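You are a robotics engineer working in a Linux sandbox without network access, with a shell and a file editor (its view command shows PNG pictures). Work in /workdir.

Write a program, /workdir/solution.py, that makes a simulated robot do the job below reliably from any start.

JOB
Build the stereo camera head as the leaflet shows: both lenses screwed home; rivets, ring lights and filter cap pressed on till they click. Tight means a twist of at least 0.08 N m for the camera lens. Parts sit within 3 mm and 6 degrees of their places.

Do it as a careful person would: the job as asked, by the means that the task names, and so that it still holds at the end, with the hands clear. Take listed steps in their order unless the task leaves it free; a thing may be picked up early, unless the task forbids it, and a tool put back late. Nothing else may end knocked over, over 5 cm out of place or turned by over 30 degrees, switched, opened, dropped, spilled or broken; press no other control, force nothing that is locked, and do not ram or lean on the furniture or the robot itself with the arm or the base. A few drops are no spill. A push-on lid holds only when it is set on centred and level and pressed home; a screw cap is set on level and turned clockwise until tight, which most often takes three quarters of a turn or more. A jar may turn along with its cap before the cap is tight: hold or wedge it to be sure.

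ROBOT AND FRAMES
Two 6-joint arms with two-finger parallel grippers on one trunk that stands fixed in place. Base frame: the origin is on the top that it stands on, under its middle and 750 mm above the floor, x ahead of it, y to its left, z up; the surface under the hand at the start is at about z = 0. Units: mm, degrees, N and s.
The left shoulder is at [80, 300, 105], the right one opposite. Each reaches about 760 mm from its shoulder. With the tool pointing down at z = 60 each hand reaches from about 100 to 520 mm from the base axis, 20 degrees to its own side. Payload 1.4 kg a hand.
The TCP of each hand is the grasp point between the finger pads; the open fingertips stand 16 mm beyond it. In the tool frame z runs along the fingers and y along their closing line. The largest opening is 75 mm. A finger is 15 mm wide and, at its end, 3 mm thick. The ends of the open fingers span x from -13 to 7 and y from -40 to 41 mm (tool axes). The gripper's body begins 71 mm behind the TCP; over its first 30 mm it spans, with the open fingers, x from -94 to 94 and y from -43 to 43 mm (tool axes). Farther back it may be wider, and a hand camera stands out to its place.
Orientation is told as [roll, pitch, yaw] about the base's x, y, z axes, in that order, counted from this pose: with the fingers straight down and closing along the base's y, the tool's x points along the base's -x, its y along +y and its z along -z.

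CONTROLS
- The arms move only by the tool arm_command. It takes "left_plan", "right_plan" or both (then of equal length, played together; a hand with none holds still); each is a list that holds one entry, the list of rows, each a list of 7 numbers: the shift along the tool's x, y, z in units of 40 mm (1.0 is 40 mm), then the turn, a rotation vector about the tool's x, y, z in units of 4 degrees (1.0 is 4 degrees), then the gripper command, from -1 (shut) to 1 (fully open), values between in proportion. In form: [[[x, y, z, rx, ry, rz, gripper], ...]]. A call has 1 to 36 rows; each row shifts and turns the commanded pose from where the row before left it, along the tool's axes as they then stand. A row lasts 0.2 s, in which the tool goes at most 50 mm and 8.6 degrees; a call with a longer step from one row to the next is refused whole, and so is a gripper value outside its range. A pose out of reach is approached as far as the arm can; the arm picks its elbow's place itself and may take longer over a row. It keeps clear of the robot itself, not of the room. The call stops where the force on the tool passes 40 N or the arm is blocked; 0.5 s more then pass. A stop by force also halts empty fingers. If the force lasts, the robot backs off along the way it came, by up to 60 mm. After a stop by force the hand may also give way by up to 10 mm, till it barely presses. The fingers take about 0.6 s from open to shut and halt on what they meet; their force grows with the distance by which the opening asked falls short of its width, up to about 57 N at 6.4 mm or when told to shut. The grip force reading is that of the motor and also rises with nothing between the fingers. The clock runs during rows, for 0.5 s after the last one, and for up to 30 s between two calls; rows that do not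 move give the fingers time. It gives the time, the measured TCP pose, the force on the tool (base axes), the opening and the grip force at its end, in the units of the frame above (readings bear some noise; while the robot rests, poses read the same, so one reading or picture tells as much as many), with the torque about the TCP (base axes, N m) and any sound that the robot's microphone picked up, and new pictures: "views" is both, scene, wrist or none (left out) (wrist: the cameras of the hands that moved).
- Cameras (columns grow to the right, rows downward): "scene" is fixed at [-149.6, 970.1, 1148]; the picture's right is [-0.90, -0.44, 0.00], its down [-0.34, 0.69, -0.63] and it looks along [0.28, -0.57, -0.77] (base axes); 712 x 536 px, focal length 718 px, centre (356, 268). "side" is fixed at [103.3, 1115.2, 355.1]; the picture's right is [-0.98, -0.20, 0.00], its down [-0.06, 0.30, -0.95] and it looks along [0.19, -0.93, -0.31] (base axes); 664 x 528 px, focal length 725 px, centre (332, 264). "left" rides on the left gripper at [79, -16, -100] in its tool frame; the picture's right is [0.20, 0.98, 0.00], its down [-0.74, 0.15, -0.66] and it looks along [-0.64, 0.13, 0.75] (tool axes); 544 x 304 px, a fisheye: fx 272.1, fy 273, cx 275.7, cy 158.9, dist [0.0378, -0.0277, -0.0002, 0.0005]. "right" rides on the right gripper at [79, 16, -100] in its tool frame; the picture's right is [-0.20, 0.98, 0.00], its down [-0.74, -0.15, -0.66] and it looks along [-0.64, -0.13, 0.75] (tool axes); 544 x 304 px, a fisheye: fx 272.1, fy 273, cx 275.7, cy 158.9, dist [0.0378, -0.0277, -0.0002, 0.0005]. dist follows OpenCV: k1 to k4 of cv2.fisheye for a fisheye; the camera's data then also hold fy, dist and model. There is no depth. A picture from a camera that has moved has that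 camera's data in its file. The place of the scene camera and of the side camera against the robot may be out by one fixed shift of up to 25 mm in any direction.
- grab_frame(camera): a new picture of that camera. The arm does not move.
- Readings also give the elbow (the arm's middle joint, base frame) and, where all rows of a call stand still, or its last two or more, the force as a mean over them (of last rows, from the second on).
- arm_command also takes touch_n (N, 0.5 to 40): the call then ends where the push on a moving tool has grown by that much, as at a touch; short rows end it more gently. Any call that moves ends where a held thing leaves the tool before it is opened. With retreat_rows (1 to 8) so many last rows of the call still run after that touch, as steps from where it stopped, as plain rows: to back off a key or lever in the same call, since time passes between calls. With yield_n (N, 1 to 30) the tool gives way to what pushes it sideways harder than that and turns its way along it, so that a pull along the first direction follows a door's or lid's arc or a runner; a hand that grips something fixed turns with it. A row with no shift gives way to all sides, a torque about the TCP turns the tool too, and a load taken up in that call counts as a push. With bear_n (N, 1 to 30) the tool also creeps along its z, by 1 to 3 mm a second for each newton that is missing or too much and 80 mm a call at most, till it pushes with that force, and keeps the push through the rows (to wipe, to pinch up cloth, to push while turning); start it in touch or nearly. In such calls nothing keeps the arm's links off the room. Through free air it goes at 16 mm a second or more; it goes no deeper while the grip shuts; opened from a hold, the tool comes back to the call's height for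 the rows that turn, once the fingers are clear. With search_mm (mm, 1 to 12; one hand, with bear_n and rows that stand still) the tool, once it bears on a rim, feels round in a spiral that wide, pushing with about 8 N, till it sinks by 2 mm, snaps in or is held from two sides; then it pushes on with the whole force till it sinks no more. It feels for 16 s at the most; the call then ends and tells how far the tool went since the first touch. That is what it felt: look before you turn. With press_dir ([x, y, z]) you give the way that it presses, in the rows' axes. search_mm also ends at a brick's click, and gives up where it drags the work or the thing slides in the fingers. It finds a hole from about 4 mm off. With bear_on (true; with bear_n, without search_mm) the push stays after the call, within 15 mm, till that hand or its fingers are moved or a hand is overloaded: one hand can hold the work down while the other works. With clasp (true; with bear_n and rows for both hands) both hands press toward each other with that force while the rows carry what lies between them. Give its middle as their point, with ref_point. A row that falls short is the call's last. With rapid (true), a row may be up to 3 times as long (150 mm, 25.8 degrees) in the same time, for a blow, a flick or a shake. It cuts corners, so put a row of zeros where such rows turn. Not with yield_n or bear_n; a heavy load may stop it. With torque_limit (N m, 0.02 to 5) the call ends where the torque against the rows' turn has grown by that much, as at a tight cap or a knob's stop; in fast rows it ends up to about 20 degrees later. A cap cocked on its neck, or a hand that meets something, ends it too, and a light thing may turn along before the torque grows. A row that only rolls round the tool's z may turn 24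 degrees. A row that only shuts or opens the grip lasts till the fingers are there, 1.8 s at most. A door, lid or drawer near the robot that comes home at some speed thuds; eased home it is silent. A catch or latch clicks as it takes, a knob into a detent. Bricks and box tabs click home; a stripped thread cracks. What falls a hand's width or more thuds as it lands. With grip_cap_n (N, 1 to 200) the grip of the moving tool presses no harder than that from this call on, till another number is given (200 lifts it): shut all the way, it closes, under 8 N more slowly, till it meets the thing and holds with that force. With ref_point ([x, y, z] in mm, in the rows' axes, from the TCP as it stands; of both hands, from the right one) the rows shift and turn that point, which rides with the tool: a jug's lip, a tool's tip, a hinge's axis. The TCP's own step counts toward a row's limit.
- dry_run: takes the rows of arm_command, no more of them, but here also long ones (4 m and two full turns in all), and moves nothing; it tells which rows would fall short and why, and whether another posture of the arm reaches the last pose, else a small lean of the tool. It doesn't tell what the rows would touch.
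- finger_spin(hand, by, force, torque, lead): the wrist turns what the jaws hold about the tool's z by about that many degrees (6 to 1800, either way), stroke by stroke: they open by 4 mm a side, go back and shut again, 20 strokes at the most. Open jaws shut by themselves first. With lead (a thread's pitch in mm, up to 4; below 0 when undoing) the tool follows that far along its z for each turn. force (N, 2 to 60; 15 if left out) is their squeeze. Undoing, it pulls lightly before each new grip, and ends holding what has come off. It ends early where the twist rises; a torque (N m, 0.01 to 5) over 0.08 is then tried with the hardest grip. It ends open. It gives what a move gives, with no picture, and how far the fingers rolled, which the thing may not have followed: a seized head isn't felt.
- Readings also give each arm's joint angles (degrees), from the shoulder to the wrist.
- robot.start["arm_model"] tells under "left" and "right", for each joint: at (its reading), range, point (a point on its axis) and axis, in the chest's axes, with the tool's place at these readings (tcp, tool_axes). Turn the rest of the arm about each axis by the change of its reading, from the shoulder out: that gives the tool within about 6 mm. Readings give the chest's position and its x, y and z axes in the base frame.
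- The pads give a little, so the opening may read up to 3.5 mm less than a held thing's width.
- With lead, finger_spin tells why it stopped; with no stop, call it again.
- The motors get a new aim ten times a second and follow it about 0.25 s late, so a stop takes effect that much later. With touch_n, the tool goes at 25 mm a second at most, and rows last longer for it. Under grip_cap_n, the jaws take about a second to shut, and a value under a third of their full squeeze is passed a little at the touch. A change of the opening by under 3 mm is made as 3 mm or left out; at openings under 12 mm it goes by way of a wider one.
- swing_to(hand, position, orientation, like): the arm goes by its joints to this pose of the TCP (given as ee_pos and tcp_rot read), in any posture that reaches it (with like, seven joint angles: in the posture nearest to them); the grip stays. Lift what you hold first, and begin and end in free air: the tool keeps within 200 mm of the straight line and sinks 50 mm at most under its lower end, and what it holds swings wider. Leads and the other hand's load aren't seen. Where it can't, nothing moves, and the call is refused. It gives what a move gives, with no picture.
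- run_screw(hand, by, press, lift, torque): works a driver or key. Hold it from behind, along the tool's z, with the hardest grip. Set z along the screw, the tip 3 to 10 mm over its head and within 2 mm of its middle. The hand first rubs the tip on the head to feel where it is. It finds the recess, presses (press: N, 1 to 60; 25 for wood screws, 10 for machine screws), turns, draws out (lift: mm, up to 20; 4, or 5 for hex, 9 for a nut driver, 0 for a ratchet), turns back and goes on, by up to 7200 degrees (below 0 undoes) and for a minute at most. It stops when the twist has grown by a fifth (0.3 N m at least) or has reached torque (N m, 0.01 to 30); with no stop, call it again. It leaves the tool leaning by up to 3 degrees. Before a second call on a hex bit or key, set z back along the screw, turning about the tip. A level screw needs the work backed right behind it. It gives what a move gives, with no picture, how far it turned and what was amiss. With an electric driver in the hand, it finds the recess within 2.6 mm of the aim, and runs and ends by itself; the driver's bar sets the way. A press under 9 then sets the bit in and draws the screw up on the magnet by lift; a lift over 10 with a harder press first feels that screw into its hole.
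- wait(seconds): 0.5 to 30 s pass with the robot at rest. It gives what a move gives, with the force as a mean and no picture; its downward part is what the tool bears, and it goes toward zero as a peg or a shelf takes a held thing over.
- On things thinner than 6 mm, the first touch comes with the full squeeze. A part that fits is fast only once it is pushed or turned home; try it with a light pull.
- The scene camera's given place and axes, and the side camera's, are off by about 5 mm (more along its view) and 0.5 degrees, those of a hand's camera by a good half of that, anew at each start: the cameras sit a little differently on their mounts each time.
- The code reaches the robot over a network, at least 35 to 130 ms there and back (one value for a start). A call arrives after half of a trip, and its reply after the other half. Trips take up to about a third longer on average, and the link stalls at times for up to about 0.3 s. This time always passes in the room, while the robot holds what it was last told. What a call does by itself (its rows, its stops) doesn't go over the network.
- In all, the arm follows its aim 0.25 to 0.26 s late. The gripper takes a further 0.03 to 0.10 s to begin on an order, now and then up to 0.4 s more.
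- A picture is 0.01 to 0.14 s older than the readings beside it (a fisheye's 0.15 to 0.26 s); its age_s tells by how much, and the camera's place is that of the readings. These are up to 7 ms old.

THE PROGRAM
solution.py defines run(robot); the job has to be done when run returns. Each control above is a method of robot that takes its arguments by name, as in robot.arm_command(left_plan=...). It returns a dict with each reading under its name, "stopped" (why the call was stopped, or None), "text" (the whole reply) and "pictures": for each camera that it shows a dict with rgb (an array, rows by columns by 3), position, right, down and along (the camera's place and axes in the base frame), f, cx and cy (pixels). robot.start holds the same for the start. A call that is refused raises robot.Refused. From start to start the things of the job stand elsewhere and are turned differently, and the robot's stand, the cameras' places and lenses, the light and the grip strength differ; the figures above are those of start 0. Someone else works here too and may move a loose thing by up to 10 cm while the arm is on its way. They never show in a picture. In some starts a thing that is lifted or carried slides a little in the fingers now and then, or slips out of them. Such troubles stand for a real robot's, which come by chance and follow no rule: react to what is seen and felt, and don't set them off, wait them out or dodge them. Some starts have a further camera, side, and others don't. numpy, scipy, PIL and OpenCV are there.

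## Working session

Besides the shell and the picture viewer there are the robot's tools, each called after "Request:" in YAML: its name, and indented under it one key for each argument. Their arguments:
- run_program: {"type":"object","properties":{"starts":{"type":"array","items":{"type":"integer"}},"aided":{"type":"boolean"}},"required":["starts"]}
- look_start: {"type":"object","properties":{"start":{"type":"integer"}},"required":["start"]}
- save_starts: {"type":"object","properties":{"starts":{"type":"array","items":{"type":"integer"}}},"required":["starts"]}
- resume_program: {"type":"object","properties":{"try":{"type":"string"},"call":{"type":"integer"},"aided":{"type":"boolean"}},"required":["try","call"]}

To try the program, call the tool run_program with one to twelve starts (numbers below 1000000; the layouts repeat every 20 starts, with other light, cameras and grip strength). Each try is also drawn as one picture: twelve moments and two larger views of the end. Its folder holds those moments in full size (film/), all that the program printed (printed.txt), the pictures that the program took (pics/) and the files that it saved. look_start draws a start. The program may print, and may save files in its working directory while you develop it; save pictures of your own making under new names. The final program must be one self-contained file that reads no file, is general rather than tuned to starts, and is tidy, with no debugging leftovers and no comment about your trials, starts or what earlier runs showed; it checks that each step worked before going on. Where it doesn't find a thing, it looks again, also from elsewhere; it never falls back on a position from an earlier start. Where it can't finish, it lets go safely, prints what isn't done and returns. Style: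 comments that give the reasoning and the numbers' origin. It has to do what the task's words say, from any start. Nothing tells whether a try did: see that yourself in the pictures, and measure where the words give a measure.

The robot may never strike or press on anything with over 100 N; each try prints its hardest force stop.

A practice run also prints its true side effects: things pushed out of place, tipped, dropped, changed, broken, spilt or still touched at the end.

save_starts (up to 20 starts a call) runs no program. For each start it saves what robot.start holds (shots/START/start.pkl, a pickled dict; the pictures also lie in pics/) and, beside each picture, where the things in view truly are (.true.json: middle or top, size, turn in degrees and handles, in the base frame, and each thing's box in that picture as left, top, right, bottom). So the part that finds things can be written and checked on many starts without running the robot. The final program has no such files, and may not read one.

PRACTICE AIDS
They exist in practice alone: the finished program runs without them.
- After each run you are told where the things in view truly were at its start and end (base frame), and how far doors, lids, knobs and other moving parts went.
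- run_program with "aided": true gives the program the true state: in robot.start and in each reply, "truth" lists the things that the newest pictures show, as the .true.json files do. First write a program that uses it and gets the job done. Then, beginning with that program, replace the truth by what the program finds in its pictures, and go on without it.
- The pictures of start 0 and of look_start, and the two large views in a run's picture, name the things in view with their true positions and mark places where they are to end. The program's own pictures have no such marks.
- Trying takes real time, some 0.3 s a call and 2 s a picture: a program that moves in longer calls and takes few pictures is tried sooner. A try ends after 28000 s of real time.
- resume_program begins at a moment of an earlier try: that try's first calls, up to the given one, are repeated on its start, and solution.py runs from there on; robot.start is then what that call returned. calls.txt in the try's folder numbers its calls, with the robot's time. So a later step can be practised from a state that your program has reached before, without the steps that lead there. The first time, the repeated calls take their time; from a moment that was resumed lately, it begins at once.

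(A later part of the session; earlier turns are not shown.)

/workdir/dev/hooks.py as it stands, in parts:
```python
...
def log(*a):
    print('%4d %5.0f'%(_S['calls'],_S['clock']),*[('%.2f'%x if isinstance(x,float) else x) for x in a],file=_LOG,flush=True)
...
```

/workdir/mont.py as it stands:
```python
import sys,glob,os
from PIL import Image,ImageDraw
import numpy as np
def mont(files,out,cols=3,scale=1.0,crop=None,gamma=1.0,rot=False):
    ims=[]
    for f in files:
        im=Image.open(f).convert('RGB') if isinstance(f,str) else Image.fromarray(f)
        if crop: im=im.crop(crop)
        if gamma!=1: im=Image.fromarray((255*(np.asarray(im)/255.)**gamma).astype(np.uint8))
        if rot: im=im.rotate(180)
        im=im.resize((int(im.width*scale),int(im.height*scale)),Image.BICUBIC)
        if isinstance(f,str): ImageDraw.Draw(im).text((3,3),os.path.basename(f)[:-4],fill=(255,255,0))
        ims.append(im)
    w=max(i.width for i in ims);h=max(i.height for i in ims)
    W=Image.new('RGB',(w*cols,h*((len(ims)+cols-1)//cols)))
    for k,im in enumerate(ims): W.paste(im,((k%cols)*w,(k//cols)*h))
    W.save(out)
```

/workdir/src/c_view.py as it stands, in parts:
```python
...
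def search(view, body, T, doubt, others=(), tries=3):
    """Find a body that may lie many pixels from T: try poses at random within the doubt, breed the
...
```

```bash
cd /workdir && ls runs/024_start30/o | grep jpg | tr '\n' ' ' | cut -c1-1500; cat dev/sh.py; python dev/sh.py 0.7 3 024_start30:356,364,367,371,375,379
```

```text
0017.jpg 0020.jpg 0023.jpg 0026.jpg 0029.jpg 0032.jpg 0035.jpg 0038.jpg 0041.jpg 0044.jpg 0047.jpg 0052.jpg 0055.jpg 0058.jpg 0061.jpg 0064.jpg 0067.jpg 0070.jpg 0073.jpg 0076.jpg 0079.jpg 0082.jpg 0087.jpg 0089.jpg 0091.jpg 0094.jpg 0096.jpg 0098.jpg 0100.jpg 0106.jpg 0109.jpg 0111.jpg 0113.jpg 0116.jpg 0119.jpg 0123.jpg 0126.jpg 0129.jpg 0133.jpg 0136.jpg 0140.jpg 0143.jpg 0145.jpg 0147.jpg 0150.jpg 0153.jpg 0156.jpg 0158.jpg 0161.jpg 0165.jpg 0168.jpg 0170.jpg 0172.jpg 0175.jpg 0178.jpg 0182.jpg 0184.jpg 0189.jpg 0192.jpg 0196.jpg 0199.jpg 0201.jpg 0204.jpg 0207.jpg 0210.jpg 0214.jpg 0217.jpg 0221.jpg 0224.jpg 0227.jpg 0231.jpg 0235.jpg 0237.jpg 0240.jpg 0243.jpg 0247.jpg 0251.jpg 0255.jpg 0257.jpg 0260.jpg 0264.jpg 0268.jpg 0270.jpg 0273.jpg 0276.jpg 0280.jpg 0282.jpg 0284.jpg 0288.jpg 0290.jpg 0293.jpg 0297.jpg 0303.jpg 0305.jpg 0307.jpg 0310.jpg 0313.jpg 0317.jpg 0327.jpg 0337.jpg 0341.jpg 0343.jpg 0345.jpg 0353.jpg 0356.jpg 0358.jpg 0361.jpg 0364.jpg 0367.jpg 0371.jpg 0375.jpg 0379.jpg 0383.jpg 0386.jpg 0389.jpg 0392.jpg 0395.jpg 0398.jpg 0401.jpg 0404.jpg 0407.jpg 0410.jpg 0413.jpg 0418.jpg 0421.jpg 0424.jpg 0427.jpg 0430.jpg 0433.jpg 0438.jpg 0441.jpg 0444.jpg 0447.jpg 0450.jpg 0453.jpg 0456.jpg 0459.jpg 0462.jpg 0465.jpg 0468.jpg 0471.jpg 0474.jpg 0477.jpg 0480.jpg 0483.jpg 0486.jpg 0489.jpg 0492.jpg 0495.jpg 0498.jpg 0501.jpg 0504.jpg 0507.jpg 0512.jpg 0515.jpg 0518.jpg 0521.jpg 0526.jpg 0530.jpg 0533.jpg 0536.jpg 0539.jpg 0542.jpg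 0545.jpg 0548.jpg 0551.jpg 0554.j
# usage: sh.py scale cols run:n,n,n run:n-m ...
import sys,glob
sys.path.insert(0,'/workdir')
from mont import mont
fs=[]
for a in sys.argv[3:]:
    r,ns=a.split(':'); all_=sorted(glob.glob(f'/workdir/runs/{r}/o/0*.jpg'))
    for n in ns.split(','):
        lo,hi=(n.split('-')*2)[:2]; fs+=[f for f in all_ if int(lo)<=int(f[-8:-4])<=int(hi)]
mont(fs,'/workdir/tmp/a.png',int(sys.argv[2]),float(sys.argv[1])); print([f[-8:-4] for f in fs])
['0356', '0364', '0367', '0371', '0375', '0379']
```

View /workdir/tmp/a.png

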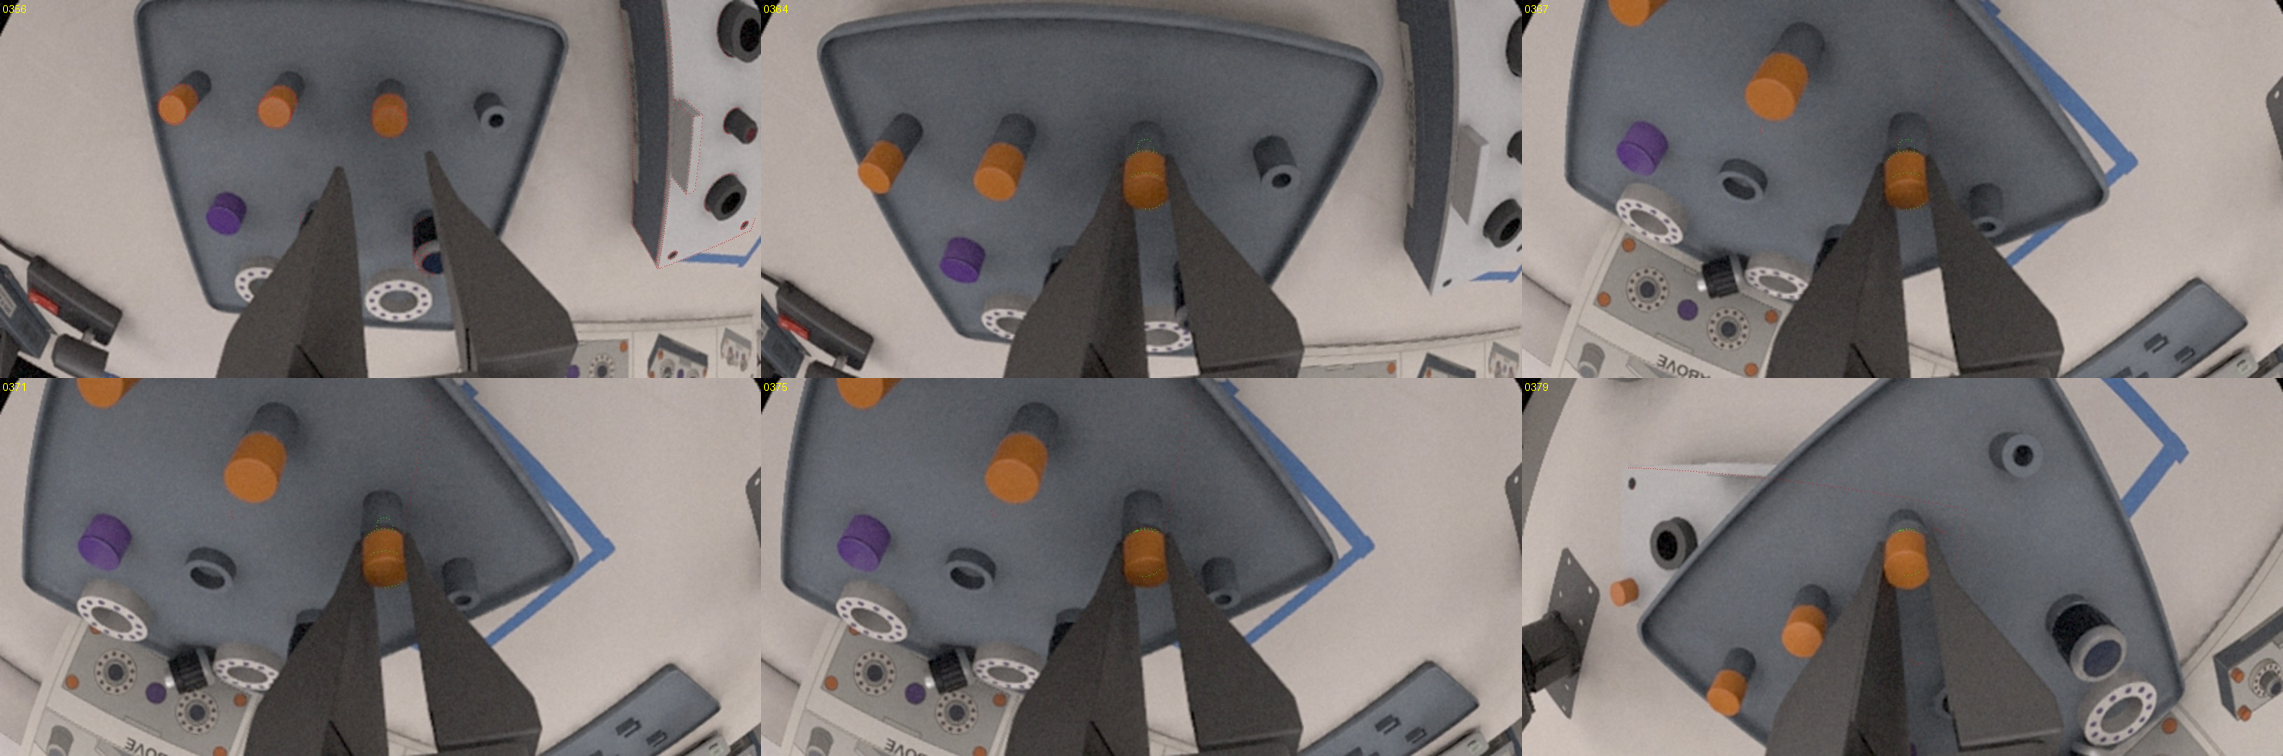

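```bash
cd /workdir && cat dev/zo.py dev/raw.py; grep -E 'gripped|at grasp|in hand' runs/024_start*/log.txt | awk '/gripped 1[34]\./{print prev; print; getline; print} {prev=$0}' | sed 's/runs.024_//; s/.log.txt//' | paste - - - | sed -E 's/start[0-9]+: +[0-9]+ +[0-9]+ (gripped|in hand)/\1/g' | cut -c1-170
```

```text
# usage: zo.py scale cols x0,y0,x1,y1 run:n,n ...   zoomed crops with the believed outlines
import sys; args=sys.argv[1:]; sys.argv=sys.argv[:1]
exec(open('/workdir/dev/t1.py').read().split("if __name__")[0])
sc=float(args[0]); x0,y0,x1,y1=map(int,args[2].split(',')); ims=[]
for a in args[3:]:
    r,ns=a.split(':'); V={n:(v,d) for n,v,d in views(r)}
    for n in ns.split(','):
        lo,hi=(n.split('-')*2)[:2]
        for k,(v,d) in V.items():
            if int(lo)<=k<=int(hi):
                im=cv2.resize((255*(v.rgb[y0:y1,x0:x1]/255)**0.5).astype(np.uint8),None,fx=sc,fy=sc,interpolation=cv2.INTER_CUBIC)
                for name,T,held,_ in d['things']:
                    others=[(K[b].body,P) for b,P,_,_ in d['things'] if P is not T and norm(P[:3,3]-T[:3,3])<160]
                    p,tg,w=v.outline(K[name].body if held else K[name].stowed,T,others)
                    if len(p):
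                        u=((v.project(apply(T,p[:,1::2].reshape(-1,3)))-[x0,y0]+0.5)*sc-0.5).round().astype(int)
                        for q in u: cv2.circle(im,(int(q[0]),int(q[1])),1,(0,255,0) if held else (255,0,0),-1)
                cv2.putText(im,str(k),(3,14),0,0.5,(255,255,0)); ims.append(im)
mont(ims,'/workdir/tmp/a.png',int(args[1]))
# usage: raw.py scale cols x0,y0,x1,y1 run:n,n ...   raw (brightened) crops of the pictures behind overlay numbers
import sys; args=sys.argv[1:]; sys.argv=sys.argv[:1]
exec(open('/workdir/dev/t1.py').read().split("if __name__")[0])
sc=float(args[0]); x0,y0,x1,y1=map(int,args[2].split(',')); ims=[]
for a in args[3:]:
    r,ns=a.split(':'); V={n:v for n,v,d in views(r)}
    for n in ns.split(','):
        lo,hi=(n.split('-')*2)[:2]
        for k in V:
            if int(lo)<=k<=int(hi): ims.append(cv2.resize((255*(V[k].rgb[y0:y1,x0:x1]/255)**0.55).astype(np.uint8),None,fx=sc,fy=sc,interpolation=cv2.INTER_CUBIC))
mont(ims,'/workdir/tmp/a.png',int(args[1]))
start30: 307   492 at grasp [-0.58  0.99  0.78  0.41 -0.06 -0.09]	gripped 14.20 58.90	in hand [ 0.62  0.53 34.59] 1.50
start30: 345   547 at grasp [-0.57  0.74  0.87  0.22  0.52 -0.48]	gripped 13.40 59.10	start30: 361   571 at grasp [-0.98 -0.08  0.82 -0.01 -0.17  0.09]
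start30: 361   571 at grasp [-0.98 -0.08  0.82 -0.01 -0.17  0.09]	gripped 13.90 59.10	in hand [ 0.36  0.3  34.6 ] 2.23
start31: 309   502 at grasp [ 0.12  0.45 -0.58  0.48 -0.02 -0.14]	gripped 13.50 53.90	in hand [-0.09 -0.32 35.32] 1.41
start31: 340   554 at grasp [-0.39  1.19 -0.36 -0.06  0.   -0.34]	gripped 13.50 54.10	in hand [ 0.2   0.15 36.15] 1.04
start31: 373   603 at grasp [-0.22  0.16 -0.45 -0.14 -0.2   0.21]	gripped 13.50 53.90	in hand [ 0.33  0.07 35.99] 0.99
start31: 405   655 at grasp [ 0.46 -0.06 -0.51 -0.02 -0.18  0.2 ]	gripped 13.30 54.40	in hand [-0.52 -0.13 35.67] 1.02
start32: 354   580 at grasp [-0.58 -0.39 -0.62 -0.06 -0.27 -0.02]	gripped 13.40 50.20	in hand [ 0.59  0.14 36.21] 0.65
start32: 390   639 at grasp [ 0.26 -0.59 -0.43  0.11  0.09  0.3 ]	gripped 13.40 50.20	in hand [-0.24 -0.09 35.65] 1.10
start32: 421   684 at grasp [-0.1  -0.36  1.19  0.37  0.07  0.01]	gripped 13.40 50.30	in hand [ 0.35  0.25 34.51] 1.01
start32: 456   740 at grasp [-0.07  0.14  0.34  0.26  0.01  0.1 ]	gripped 13.40 49.10	in hand [ 0.41  0.27 35.31] 0.92
start33: 346   597 at grasp [ 0.34 -0.36  0.01  0.44 -0.09 -0.1 ]	gripped 13.50 51.50	in hand [-0.12 -0.11 35.31] 1.74
start33: 388   669 at grasp [ 0.85 -0.67 -0.2   0.05 -0.12 -0.11]	gripped 13.50 52.90	in hand [-0.6  -0.14 35.95] 1.55
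start33: 429   740 at grasp [ 0.56  0.58 -0.3   0.34 -0.08 -0.45]	gripped 13.50 52.00	in hand [-0.6  -0.24 35.7 ] 0.47
start33: 465   803 at grasp [-0.17  1.33  0.8   0.22  0.38  0.19]	gripped 13.50 52.20	in hand [ 0.47  0.16 34.95] 0.59
start34: 302   494 at grasp [ 0.37  0.18  0.31  0.47  0.16 -0.58]	gripped 13.30 60.30	in hand [-0.58  0.16 35.48] 1.01
start34: 333   548 at grasp [-0.44 -0.43 -0.    0.28 -0.14 -0.33]	gripped 13.30 60.50	in hand [ 0.74  0.62 35.31] 0.60
start34: 364   597 at grasp [-0.21  0.84  0.34  0.04 -0.05 -0.16]	gripped 13.30 59.90	in hand [-0.47  0.54 35.57] 0.91
start34: 405   663 at grasp [-0.03  0.97  0.48 -0.06  0.38 -0.21]	gripped 14.00 59.50	in hand [-1.9  -0.41 33.99] 1.43
start34: 563   948 at grasp [-0.2  -0.82 -0.29  0.01 -0.27  0.06]	gripped 13.50 59.40	start34: 594   996 at grasp [-0.76  0.32 -1.07  0.1  -0.14 -0.32]
start36: 341   550 at grasp [ 0.27  0.22 -0.1   0.24  0.17  0.38]	gripped 13.30 59.30	in hand [ 0.24  0.06 35.1 ] 2.18
start36: 377   608 at grasp [-0.15 -1.06 -0.22 -0.04 -0.05 -0.05]	gripped 13.30 58.90	in hand [ 0.35  0.08 35.24] 1.07
start36: 408   658 at grasp [-0.58  0.13  0.59  0.11  0.01  0.  ]	gripped 13.30 59.00	in hand [ 0.24  0.16 35.11] 1.78
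start36: 437   703 at grasp [ 0.24  0.01  0.16  0.18  0.21 -0.21]	gripped 13.30 59.50	in hand [ 0.15 -0.12 35.12] 1.74
start37: 353   592 at grasp [-0.31  0.81 -0.51  0.06  0.04 -0.48]	gripped 13.40 59.10	in hand [ 0.26  0.45 35.76] 0.58
start37: 383   640 at grasp [-0.38  0.7   0.97 -0.15  0.26  0.1 ]	gripped 13.40 58.70	in hand [ 0.38  0.41 34.85] 1.25
start37: 423   705 at grasp [-1.06  0.95 -0.04  0.27 -0.06 -0.  ]	gripped 13.40 58.90	in hand [ 1.03  0.4  35.05] 1.27
start37: 458   763 at grasp [-0.58  0.56 -0.37 -0.01 -0.    0.4 ]	gripped 13.40 59.20	in hand [ 0.38  0.21 35.7 ] 1.08
start38: 322   514 at grasp [-0.38  1.02  0.69  0.13  0.19  0.14]	gripped 13.30 55.60	in hand [ 0.25  0.07 34.71] 1.06
start38: 360   575 at grasp [-0.25 -0.31 -0.2   0.16  0.24  0.02]	gripped 13.30 55.90	in hand [ 0.13  0.05 36.08] 0.76
start38: 396   633 at grasp [ 0.32  0.23  1.3  -0.13  0.27  0.23]	gripped 13.30 56.30	in hand [-0.19 -0.08 34.59] 1.40
start38: 432   692 at grasp [ 1.07  0.14  0.01  0.4   0.11 -0.25]	gripped 13.30 56.70	in hand [-1.26  0.42 35.52] 1.36
start39: 322   508 at grasp [ 0.05 -0.06 -0.69 -0.01  0.15 -0.16]	gripped 13.40 56.90	in hand [-0.3  -0.09 34.88] 1.47
start39: 361   574 at grasp [ 0.55 -0.48  0.95  0.21  0.19  0.06]	gripped 13.40 57.20	in hand [-0.5  -0.28 34.87] 1.15
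start39: 399   630 at grasp [-0.26  0.45 -0.47  0.16 -0.07  0.06]	gripped 13.40 57.20	start39: 419   660 at grasp [ 0.54  0.28  0.01  0.03  0.31 -0.54]
start39: 419   660 at grasp [ 0.54  0.28  0.01  0.03  0.31 -0.54]	gripped 13.40 57.10	start39: 438   686 at grasp [ 0.41  0.12  0.86 -0.06  0.32  0.05]
start39: 438   686 at grasp [ 0.41  0.12  0.86 -0.06  0.32  0.05]	gripped 13.40 56.90	start39: 454   710 at grasp [-0.61  1.04 -0.44  0.24 -0.04 -0.01]
start39: 454   710 at grasp [-0.61  1.04 -0.44  0.24 -0.04 -0.01]	gripped 13.40 56.80	in hand [ 0.3  0.2 35.9] 1.43
start39: 497   778 at grasp [-0.26 -0.49 -0.18  0.35 -0.05  0.03]	gripped 13.40 56.80	in hand [ 0.39 -0.01 35.11] 2.02
start41: 305   476 at grasp [ 0.07 -0.24 -0.15  0.11  0.07 -0.1 ]	gripped 13.50 54.00	in hand [ 0.38 -0.15 36.11] 2.07
start41: 340   535 at grasp [ 0.83  0.92  0.13 -0.01  0.05 -0.3 ]	gripped 13.50 53.60	in hand [-0.73  0.48 35.41] 1.23
start41: 383   606 at grasp [ 0.4   0.04 -0.17  0.01  0.03  0.1 ]	gripped 13.30 54.00	in hand [-0.24 -0.22 35.98] 0.99
start41: 420   666 at grasp [-0.13 -1.12  0.22  0.05  0.07  0.37]	gripped 13.30 54.70	in hand [-0.24  0.08 34.83] 1.58
start49: 361   581 at grasp [ 0.07  0.43 -0.1   0.47  0.18 -0.06]	gripped 13.40 59.70	in hand [ 0.48  0.19 35.78] 1.24
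start49: 415   672 at grasp [ 0.32  0.46  0.99 -0.11  0.16  0.13]	gripped 13.40 59.90	in hand [-0.31  0.15 35.07] 1.24
start49: 456   737 at grasp [-0.15  0.85  0.11  0.22 -0.06 -0.18]	gripped 13.40 60.50	in hand [ 0.3   0.05 35.18] 1.18
start49: 491   792 at grasp [0.2  0.59 1.15 0.02 0.19 0.11]	gripped 13.40 60.10	in hand [-0.1  -0.08 34.35] 1.53
start49: 530   851 at grasp [ 0.28 -0.    0.5   0.07  0.07 -0.11]	gripped 13.40 59.60	start49: 550   880 at grasp [-0.4   1.58 -1.12  0.14  0.34  0.08]
start49: 553   886 at grasp [-0.4  -0.13 -1.06  0.25 -0.09 -0.22]	gripped 13.40 60.10	start49: 573   914 at grasp [ 0.93 -0.54 -0.21  0.16  0.22 -0.25]
start49: 573   914 at grasp [ 0.93 -0.54 -0.21  0.16  0.22 -0.25]	gripped 13.20 60.20	start49: 592   939 at grasp [-0.08  0.27 -0.48 -0.22  0.32 -0.06]
start49: 592   939 at grasp [-0.08  0.27 -0.48 -0.22  0.32 -0.06]	gripped 13.40 59.80	gripped 13.40 59.80
```

```bash
cd /workdir && python dev/zo.py 4 4 215,60,335,180 024_start30:305,307,310,358,361,364 024_start34:405,408 024_start49:456,459,491,494
```

```text
(no output)
```

View /workdir/tmp/a.png

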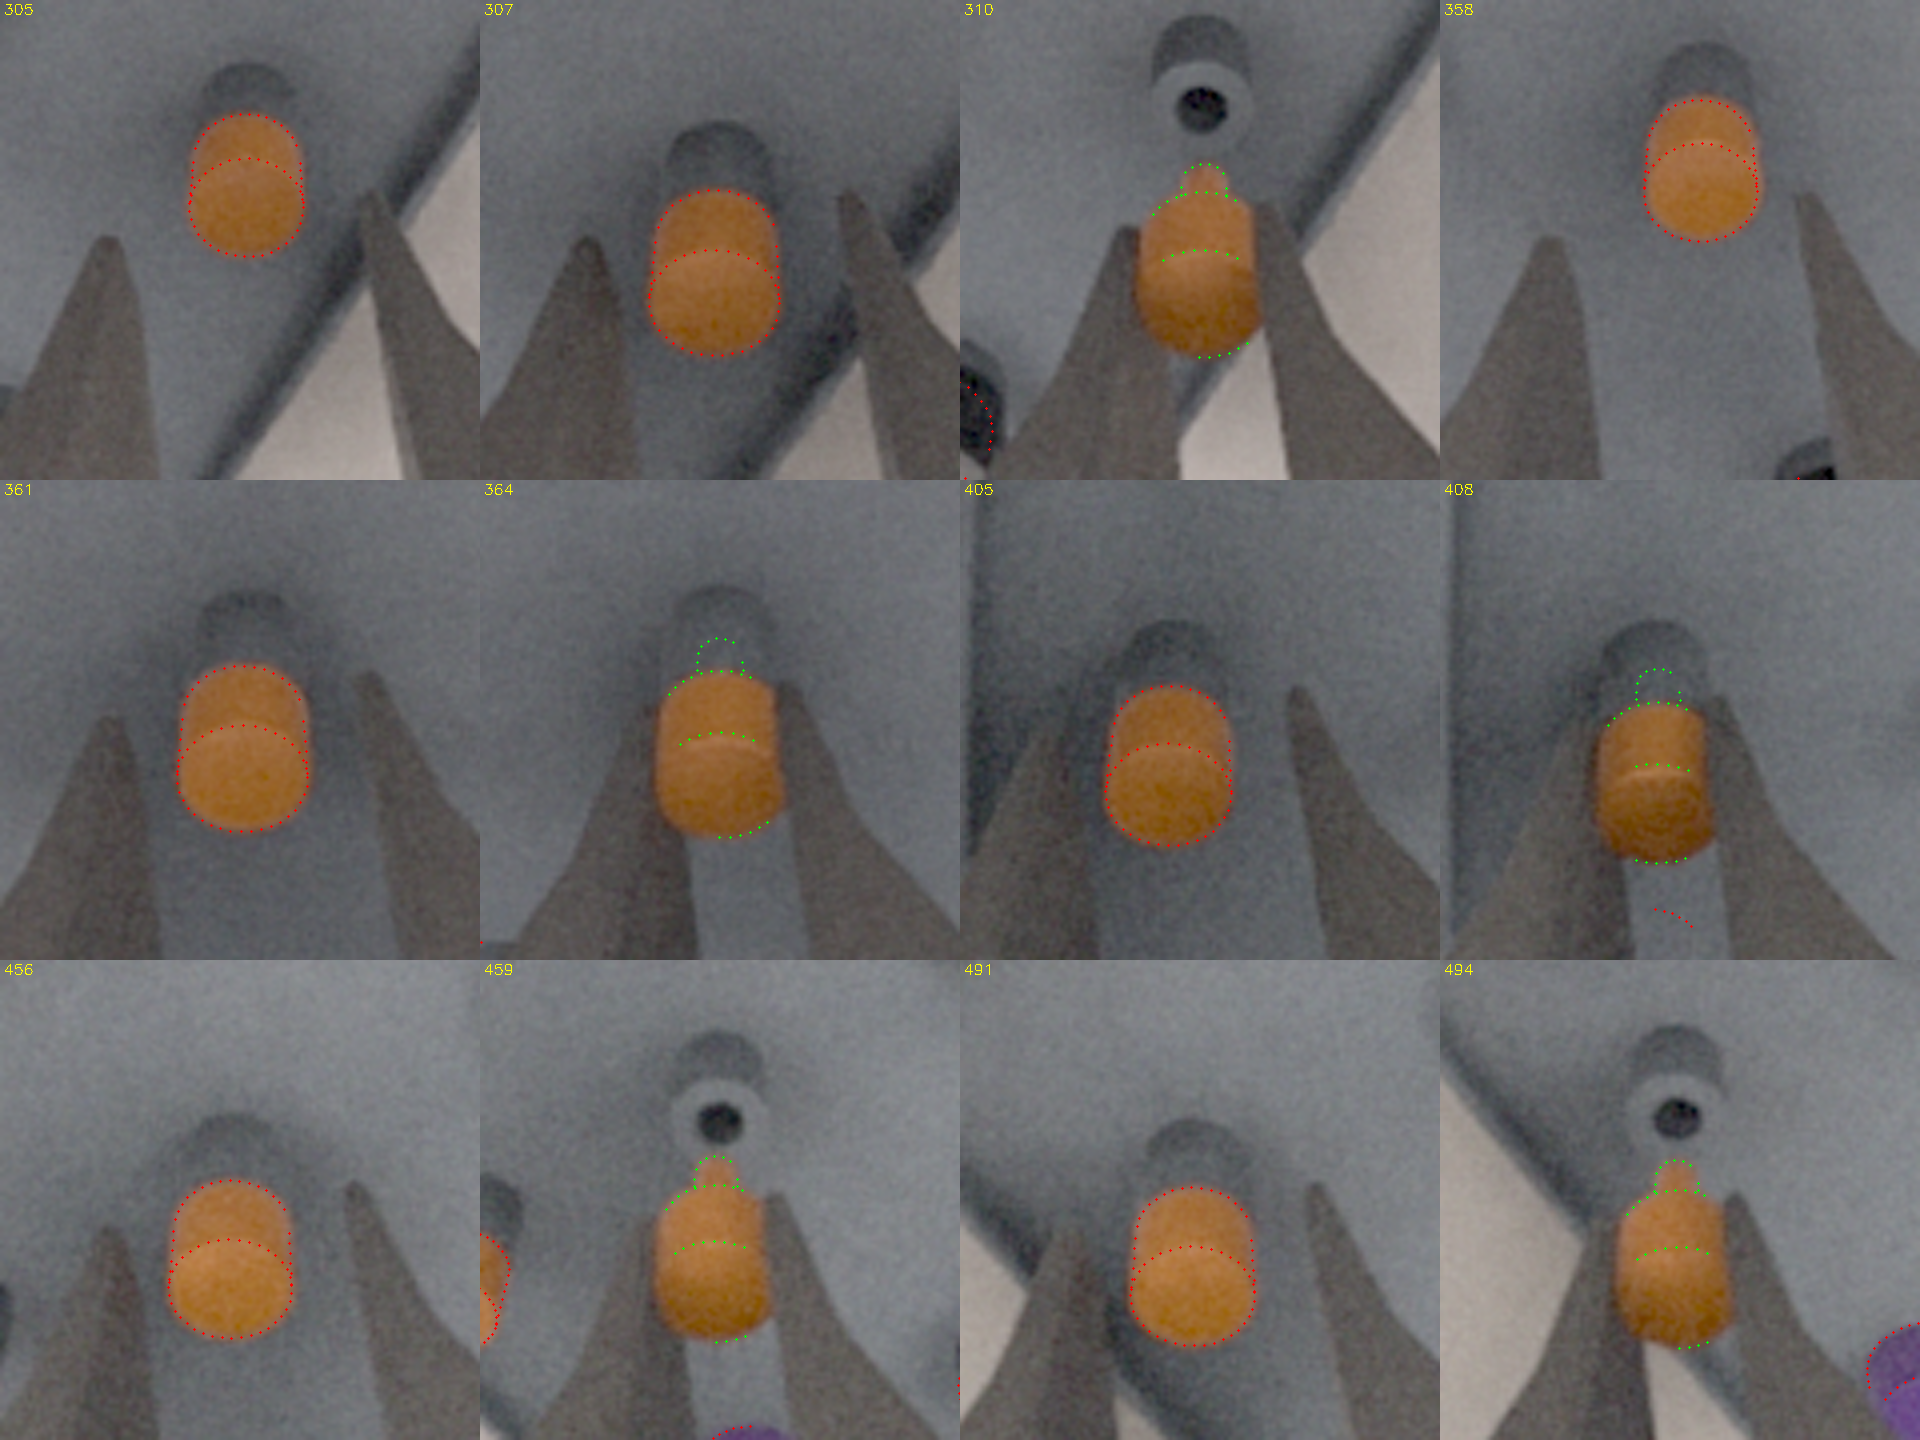

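```bash
cd /workdir && grep -v -E ' share |head pan, tilt: \[[-0-9., ]*\]$' runs/024_start39/log.txt | awk '$1>=361 && $1<=500' | cut -c1-140 | grep -v -E 'STATE|grasp rivet'; for s in 32 36; do echo == $s; grep -B8 -A6 'heard: pop' <(grep -v -E ' share |head pan, tilt: \[[-0-9., ]*\]$' runs/024_start$s/log.txt) | cut -c1-140; done
```

```text
 361   574 at grasp [ 0.55 -0.48  0.95  0.21  0.19  0.06]
 362   576 gripped 13.40 57.20
 364   578 in hand [-0.5  -0.28 34.87] 1.15
 364   578 seat cost 3.57 65.97
 371   590 hover 0.89 [-0.16  1.2   2.24 -0.01  0.1   0.11]
 373   593 hover 0.15 [ 0.33  0.42  2.25 -0.2  -0.14  0.17]
 374   596 dipped [-0.27 -1.03 -3.85 -1.31  0.78  0.05] [-0.26, -0.01, 0.63]
 375   597 sunk 36.50 [-0.85 -0.05 10.37  0.2   0.2  -0.05] level 40.16 [0.24, 1.19, 2.57]
 376   599 wiggle 0 [ 2.77  1.1   9.77  0.93 -0.32 -0.14] [-0.8, 0.36, 1.09]
 377   600 wiggle 1 [-0.37  0.79  9.31  1.08  0.61 -0.08] [1.92, 0.48, 1.8]
 378   602 wiggle 2 [ 2.48 -0.72  8.05  1.1   0.02 -0.06] [-1.65, 1.8, 0.31]
 380   605 sunk 30.30 [ 0.42 -0.07 -0.05  0.36  0.1  -0.05] level 29.75 [0.29, -0.18, 1.13]
 381   605 seen [ 0.27 -0.42  0.07  0.52  0.22 -0.39]
 382   608 bear 8 [ 0.45  0.17 -0.62  0.12 -0.13  0.03] [-0.48, -0.8, 8.77]
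 383   609 bear 12 [ 0.21  0.43 -0.84  0.03 -0.08  0.03] [-0.87, -1.72, 11.69]
 384   611 bear 16 [ 0.28  0.16 -1.76 -0.06 -0.03  0.03] [-1.37, -0.88, 14.39]
 385   613 bear 20 [ 0.38  0.25 -1.96 -0.06 -0.03 -0.07] [-0.73, -0.97, 19.51]
 386   615 bear 24 [-0.15  0.75 -2.07  0.3  -0.22  0.03] [-0.4, -0.17, 23.05]
 387   617 bear 28 [-0.24  0.69 -3.43  0.04 -0.08  0.03] [-1.37, -1.4, 26.34]
 389   620   !! arm_command  heard: snap
 391   621 PLACED rivet True [-1.17 -0.03  1.63 -0.02 -0.48  0.  ] 31.43
 391   621 SETBACK the rivet doesn't sit right
 399   630 at grasp [-0.26  0.45 -0.47  0.16 -0.07  0.06]
 400   632 gripped 13.40 57.20
 401   634 bear 8 [-0.68 -0.93  1.03 -0.36  0.09  0.09] [-1.09, -1.66, 6.49]
 402   636 bear 12 [-0.87 -0.41  0.6  -0.27  0.27 -0.01] [-2.36, -1.58, 10.65]
 403   638 bear 16 [-0.75 -0.17  0.42 -0.18  0.22 -0.01] [-1.9, -1.02, 15.22]
 404   640 bear 20 [-0.44 -0.04  0.29  0.04 -0.01 -0.01] [-1.76, 0.22, 19.18]
 405   642 bear 24 [-0.45  0.26 -0.01  0.04 -0.01 -0.01] [-2.28, -0.46, 21.56]
 406   643 bear 28 [-0.43  0.4  -0.29  0.13 -0.06 -0.01] [-2.3, -0.75, 24.95]
 407   645   !! arm_command  heard: pop
 408   646   !! arm_command  heard: snap
 410   648 PLACED rivet True [-1.13 -0.02  1.63 -0.08 -0.52  0.  ] 31.43
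 410   648 SETBACK the rivet doesn't sit right
 419   660 at grasp [ 0.54  0.28  0.01  0.03  0.31 -0.54]
 420   662 gripped 13.40 57.10
 421   663 bear 8 [-0.69 -1.15  0.86 -0.12  0.12  0.09] [-1.89, -2.28, 5.7]
 422   665 bear 12 [-0.78 -0.93  0.7  -0.25  0.3  -0.01] [-1.79, -1.36, 13.55]
 423   667 bear 16 [-0.66 -0.74  0.51 -0.3   0.22 -0.01] [-2.69, -2.02, 15.31]
 424   669 bear 20 [-0.67 -0.54  0.31 -0.3   0.22 -0.01] [-2.31, -0.74, 19.46]
 425   671 bear 24 [-0.57 -0.47  0.1   0.06  0.03 -0.01] [-1.24, 0.08, 21.98]
 426   672 bear 28 [-0.62 -0.02 -0.53 -0.03  0.08 -0.01] [-2.93, -0.18, 25.28]
 427   674   !! arm_command  heard: pop
 428   676   !! arm_command  heard: snap
 430   677 PLACED rivet True [-1.05 -0.02  1.65 -0.03 -0.51  0.01] 31.45
 430   677 SETBACK the rivet doesn't sit right
 438   686 at grasp [ 0.41  0.12  0.86 -0.06  0.32  0.05]
 439   688 gripped 13.40 56.90
 440   690   !! arm_command  heard: pop
 440   690 bear 8 [-0.31 -0.92  0.83 -0.08  0.1   0.09] [-1.36, -1.81, 6.71]
 441   692 bear 12 [-0.35 -0.56  0.6  -0.16  0.15  0.09] [-1.39, -1.3, 10.26]
 442   694   !! arm_command  heard: snap
 442   694 bear 16 [-0.51 -0.55  0.46 -0.34  0.24 -0.01] [-2.1, -2.01, 14.21]
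 446   698 PLACED rivet True [-0.56 -0.12 -0.19  0.02 -0.26  0.  ] 29.61
 454   710 at grasp [-0.61  1.04 -0.44  0.24 -0.04 -0.01]
 455   712 gripped 13.40 56.80
 457   714 in hand [ 0.3  0.2 35.9] 1.43
 457   714 seat cost 31.55 1.28
 464   727 hover 0.72 [-0.49  0.02  2.9   0.49  0.03 -0.14]
 466   730 hover 0.17 [ 0.04  0.11  1.9   0.15 -0.03  0.03]
 467   733 dipped [-0.11 -0.37 -1.57 -0.56 -0.    0.38] [-0.12, -1.47, 0.5]
 468   735 sunk 36.50 [ 0.05 -0.27 11.36  0.23 -0.34  0.21] level 41.16 [1.51, 1.63, 5.63]
 469   736 wiggle 0 [-0.87  0.47 11.44  0.72 -0.56  0.27] [1.74, 0.1, 5.66]
 470   738 wiggle 1 [-0.02 -2.14 11.21  0.49 -0.95  0.38] [1.99, 3.02, 5.97]
 471   740 wiggle 2 [-0.01  0.3  11.17  1.19 -1.09  0.33] [-0.03, -0.94, 4.76]
 472   741 wiggle 3 [-1.47 -2.08 11.14  0.89 -0.87  0.55] [2.27, 1.35, 4.79]
 473   743 wiggle 4 [ 1.16 -0.06 11.16  1.47 -1.4   0.21] [-0.09, -0.26, 5.37]
 474   744 wiggle 5 [-1.63 -1.18 11.59  1.29 -0.99  0.53] [3.42, 1.1, 5.13]
 475   746 wiggle 6 [ 2.71 -1.23 11.    1.56 -1.61  0.2 ] [-0.89, 0.89, 4.5]
 476   748 wiggle 7 [-1.69 -0.11 11.56  1.88 -1.12  0.49] [1.78, -2.06, 3.3]
 477   749 wiggle 8 [ 3.69 -3.25  7.41  1.42 -2.21  0.29] [0.11, 3.05, 1.93]
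 479   752 sunk 30.30 [ 0.59 -0.35  1.38  0.02 -0.53  0.12] level 31.19 [-0.8, -2.14, -0.51]
 480   752 seen [ 0.86 -0.24  1.6   0.08 -0.71  0.28]
 481   754 bear 8 [ 2.42 -0.71 -0.07 -0.7  -0.66 -0.07] [-0.38, -0.78, 7.66]
 482   756 bear 12 [ 3.38 -0.76 -0.72  0.07 -1.21 -0.14] [0.08, -0.05, 13.03]
 483   758   !! arm_command  heard: snap
 483   758 bear 16 [ 3.16 -0.85 -2.07 -0.72 -0.77  0.13] [-0.78, -0.2, 17.0]
 487   763 PLACED rivet True [-0.17 -0.29  0.   -0.1  -0.11  0.  ] 29.80
 495   775 at grasp [ 0.36  0.88  1.32 -0.08  0.18 -0.14]
 497   778 at grasp [-0.26 -0.49 -0.18  0.35 -0.05  0.03]
 498   780 gripped 13.40 56.80
 500   781 in hand [ 0.39 -0.01 35.11] 2.02
 500   781 seat cost 2.45 71.21
== 32
 373   616 dipped [-0.56 -0.52 -3.32 -0.64  0.08 -0.31] [-0.68, -1.31, -0.57]
 374   617 sunk 36.50 [ 0.46  0.68  6.28 -0.01  0.08 -0.41] level 36.09 [0.05, 1.7, 0.22]
 375   619 sunk 30.30 [-0.33  1.01  2.05  0.24  0.21 -0.22] level 31.86 [0.34, 2.17, 2.27]
 376   619 seen [-0.32  0.24  2.15  0.3   0.47 -0.37]
 377   621 bear 8 [-0.83  0.32  0.87  0.14  0.32 -0.07] [-0.04, 0.63, 6.28]
 378   623 bear 12 [-0.98  0.03  0.08  0.01  0.25  0.04] [-0.51, -0.69, 10.35]
 379   625   !! arm_command  heard: snap
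 379   625 bear 16 [-1.7   0.04 -1.2  -0.08  0.28  0.04] [-0.9, -1.04, 14.17]
 380   626   !! arm_command  heard: pop
 381   628   !! arm_command  heard: snap
 383   629 PLACED rivet True [ 0.23  0.17  0.03 -0.13 -0.18  0.  ] 29.83
 383   629 STATE before 7 wall 1813.29 cpu 35.21
 383   629 grasp rivet 1.63 0 20.00 0.52
 390   639 at grasp [ 0.26 -0.59 -0.43  0.11  0.09  0.3 ]
 391   640 gripped 13.40 50.20
== 36
 359   581 wiggle 4 [ 2.36 -0.22  8.64  1.03 -0.98 -0.4 ] [-1.13, 0.75, 0.76]
 361   584 sunk 30.30 [-0.47  0.1   1.43  0.34 -0.15 -0.01] level 31.23 [-0.09, -0.28, 4.37]
 362   584     stray 0.63 [-0.28  0.13 -1.67 -0.59  1.42  0.24]
 362   584 seen [ 0.02 -0.45  0.65  0.59 -0.51 -0.36]
 363   586 bear 8 [ 0.61 -0.1  -0.26  0.05  0.03  0.43] [-0.68, -0.89, 8.12]
 364   588 bear 12 [ 0.27  0.16 -0.56  0.01 -0.08  0.24] [0.07, -0.82, 10.86]
 365   590   !! arm_command  heard: snap
 365   590 bear 16 [-0.26 -0.15 -1.54 -0.16  0.01  0.24] [-0.22, -1.56, 12.17]
 366   592   !! arm_command  heard: pop
 367   593   !! arm_command  heard: snap
 369   595 PLACED rivet True [ 0.54  0.4  -0.17 -0.14  0.21  0.  ] 29.63
 369   595 STATE before 7 wall 1597.62 cpu 39.16
 369   595 grasp rivet 0.51 0 0.00 0.23
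 377   608 at grasp [-0.15 -1.06 -0.22 -0.04 -0.05 -0.05]
 378   610 gripped 13.30 58.90
```

```bash
cd /workdir && cat > dev/snapstat.py <<'EOF'
import sys,re,glob,collections
for f in sorted(glob.glob('/workdir/runs/%s_start*/log.txt'%sys.argv[1])):
    out=[];last=None;snap=False
    for l in open(f):
        if 'heard: snap' in l: snap=True
        if 'heard: pop' in l: out.append('POP')
        m=re.search(r' bear (\d+) ',l)
        if m:
            last=m.group(1)
            if snap: out.append(last); snap=False; last=None
        m=re.search(r'PLACED (rivet|filter cap|ring light)',l)
        if m:
            if last: out.append('(%s%s)'%(last,'+late' if snap else ' none'))
            out.append(m.group(1).split()[0][:3]+' |'); snap=False; last=None
    print(f.split('/')[-2],' '.join(out))
EOF
python dev/snapstat.py 023; python dev/snapstat.py 024
```

```text
023_start20 12 riv | 16 riv | 16 riv | 16 riv | 12 fil | 20 rin | 20 rin |
023_start21 16 riv | 16 riv |
023_start22 12 riv | 16 riv | 16 riv | 16 POP riv | 12 fil | 20 rin | 20 rin |
023_start23 16 riv | 16 riv | 12 riv | 20 POP riv | 8 fil | 20 rin | 20 rin |
023_start24 16 riv | 12 riv | 16 riv | 12 riv | 24 fil | 20 rin | 20 rin |
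023_start25 16 riv | 16 riv | 16 riv | 16 riv | 16 fil | 20 rin | 20 rin |
023_start26 16 riv | 20 riv | 16 POP riv | 16 riv | 12 fil | 20 rin | 20 rin |
023_start27 16 riv | 16 riv | 12 riv | 16 riv | 12 fil | 24 rin | 24 rin |
023_start28 
023_start29 
024_start30 (28 none) riv | 16 riv |
024_start31 16 riv | 16 riv | 16 riv | 16 riv | 20 fil | 20 rin | 20 rin |
024_start32 16 POP riv | 16 riv | 16 riv | 16 riv | 12 fil | 24 rin | 20 rin |
024_start33 16 riv | 16 riv | 16 riv | 12 riv | 12 fil | 20 rin | 20 rin |
024_start34 16 riv | 16 riv | 20 riv | (28 none) riv | 12 riv | 12 fil | 20 rin | 20 rin |
024_start35 
024_start36 16 POP riv | 16 riv | 12 riv | 16 riv | (28 none) fil | 24 fil | 20 rin | 20 rin |
024_start37 16 riv | 16 riv | 12 riv | 16 riv | 12 fil | 20 rin | 20 rin |
024_start38 16 riv | 16 riv | 28 riv | 16 riv | 12 fil | 20 rin | 20 rin |
024_start39 16 riv | (28+late) riv | POP (28+late) riv | POP (28+late) riv | POP 16 riv | 16 riv | 12 riv | 12 fil | 24 rin | 20 rin |
024_start41 12 riv | 16 riv | 16 riv | 12 riv | 12 fil | 20 rin | 20 rin |
024_start49 16 riv | 16 riv | 12 riv | 24 POP riv | (28+late) riv | (28 none) riv | (28 none) riv | (28 none) riv |
```

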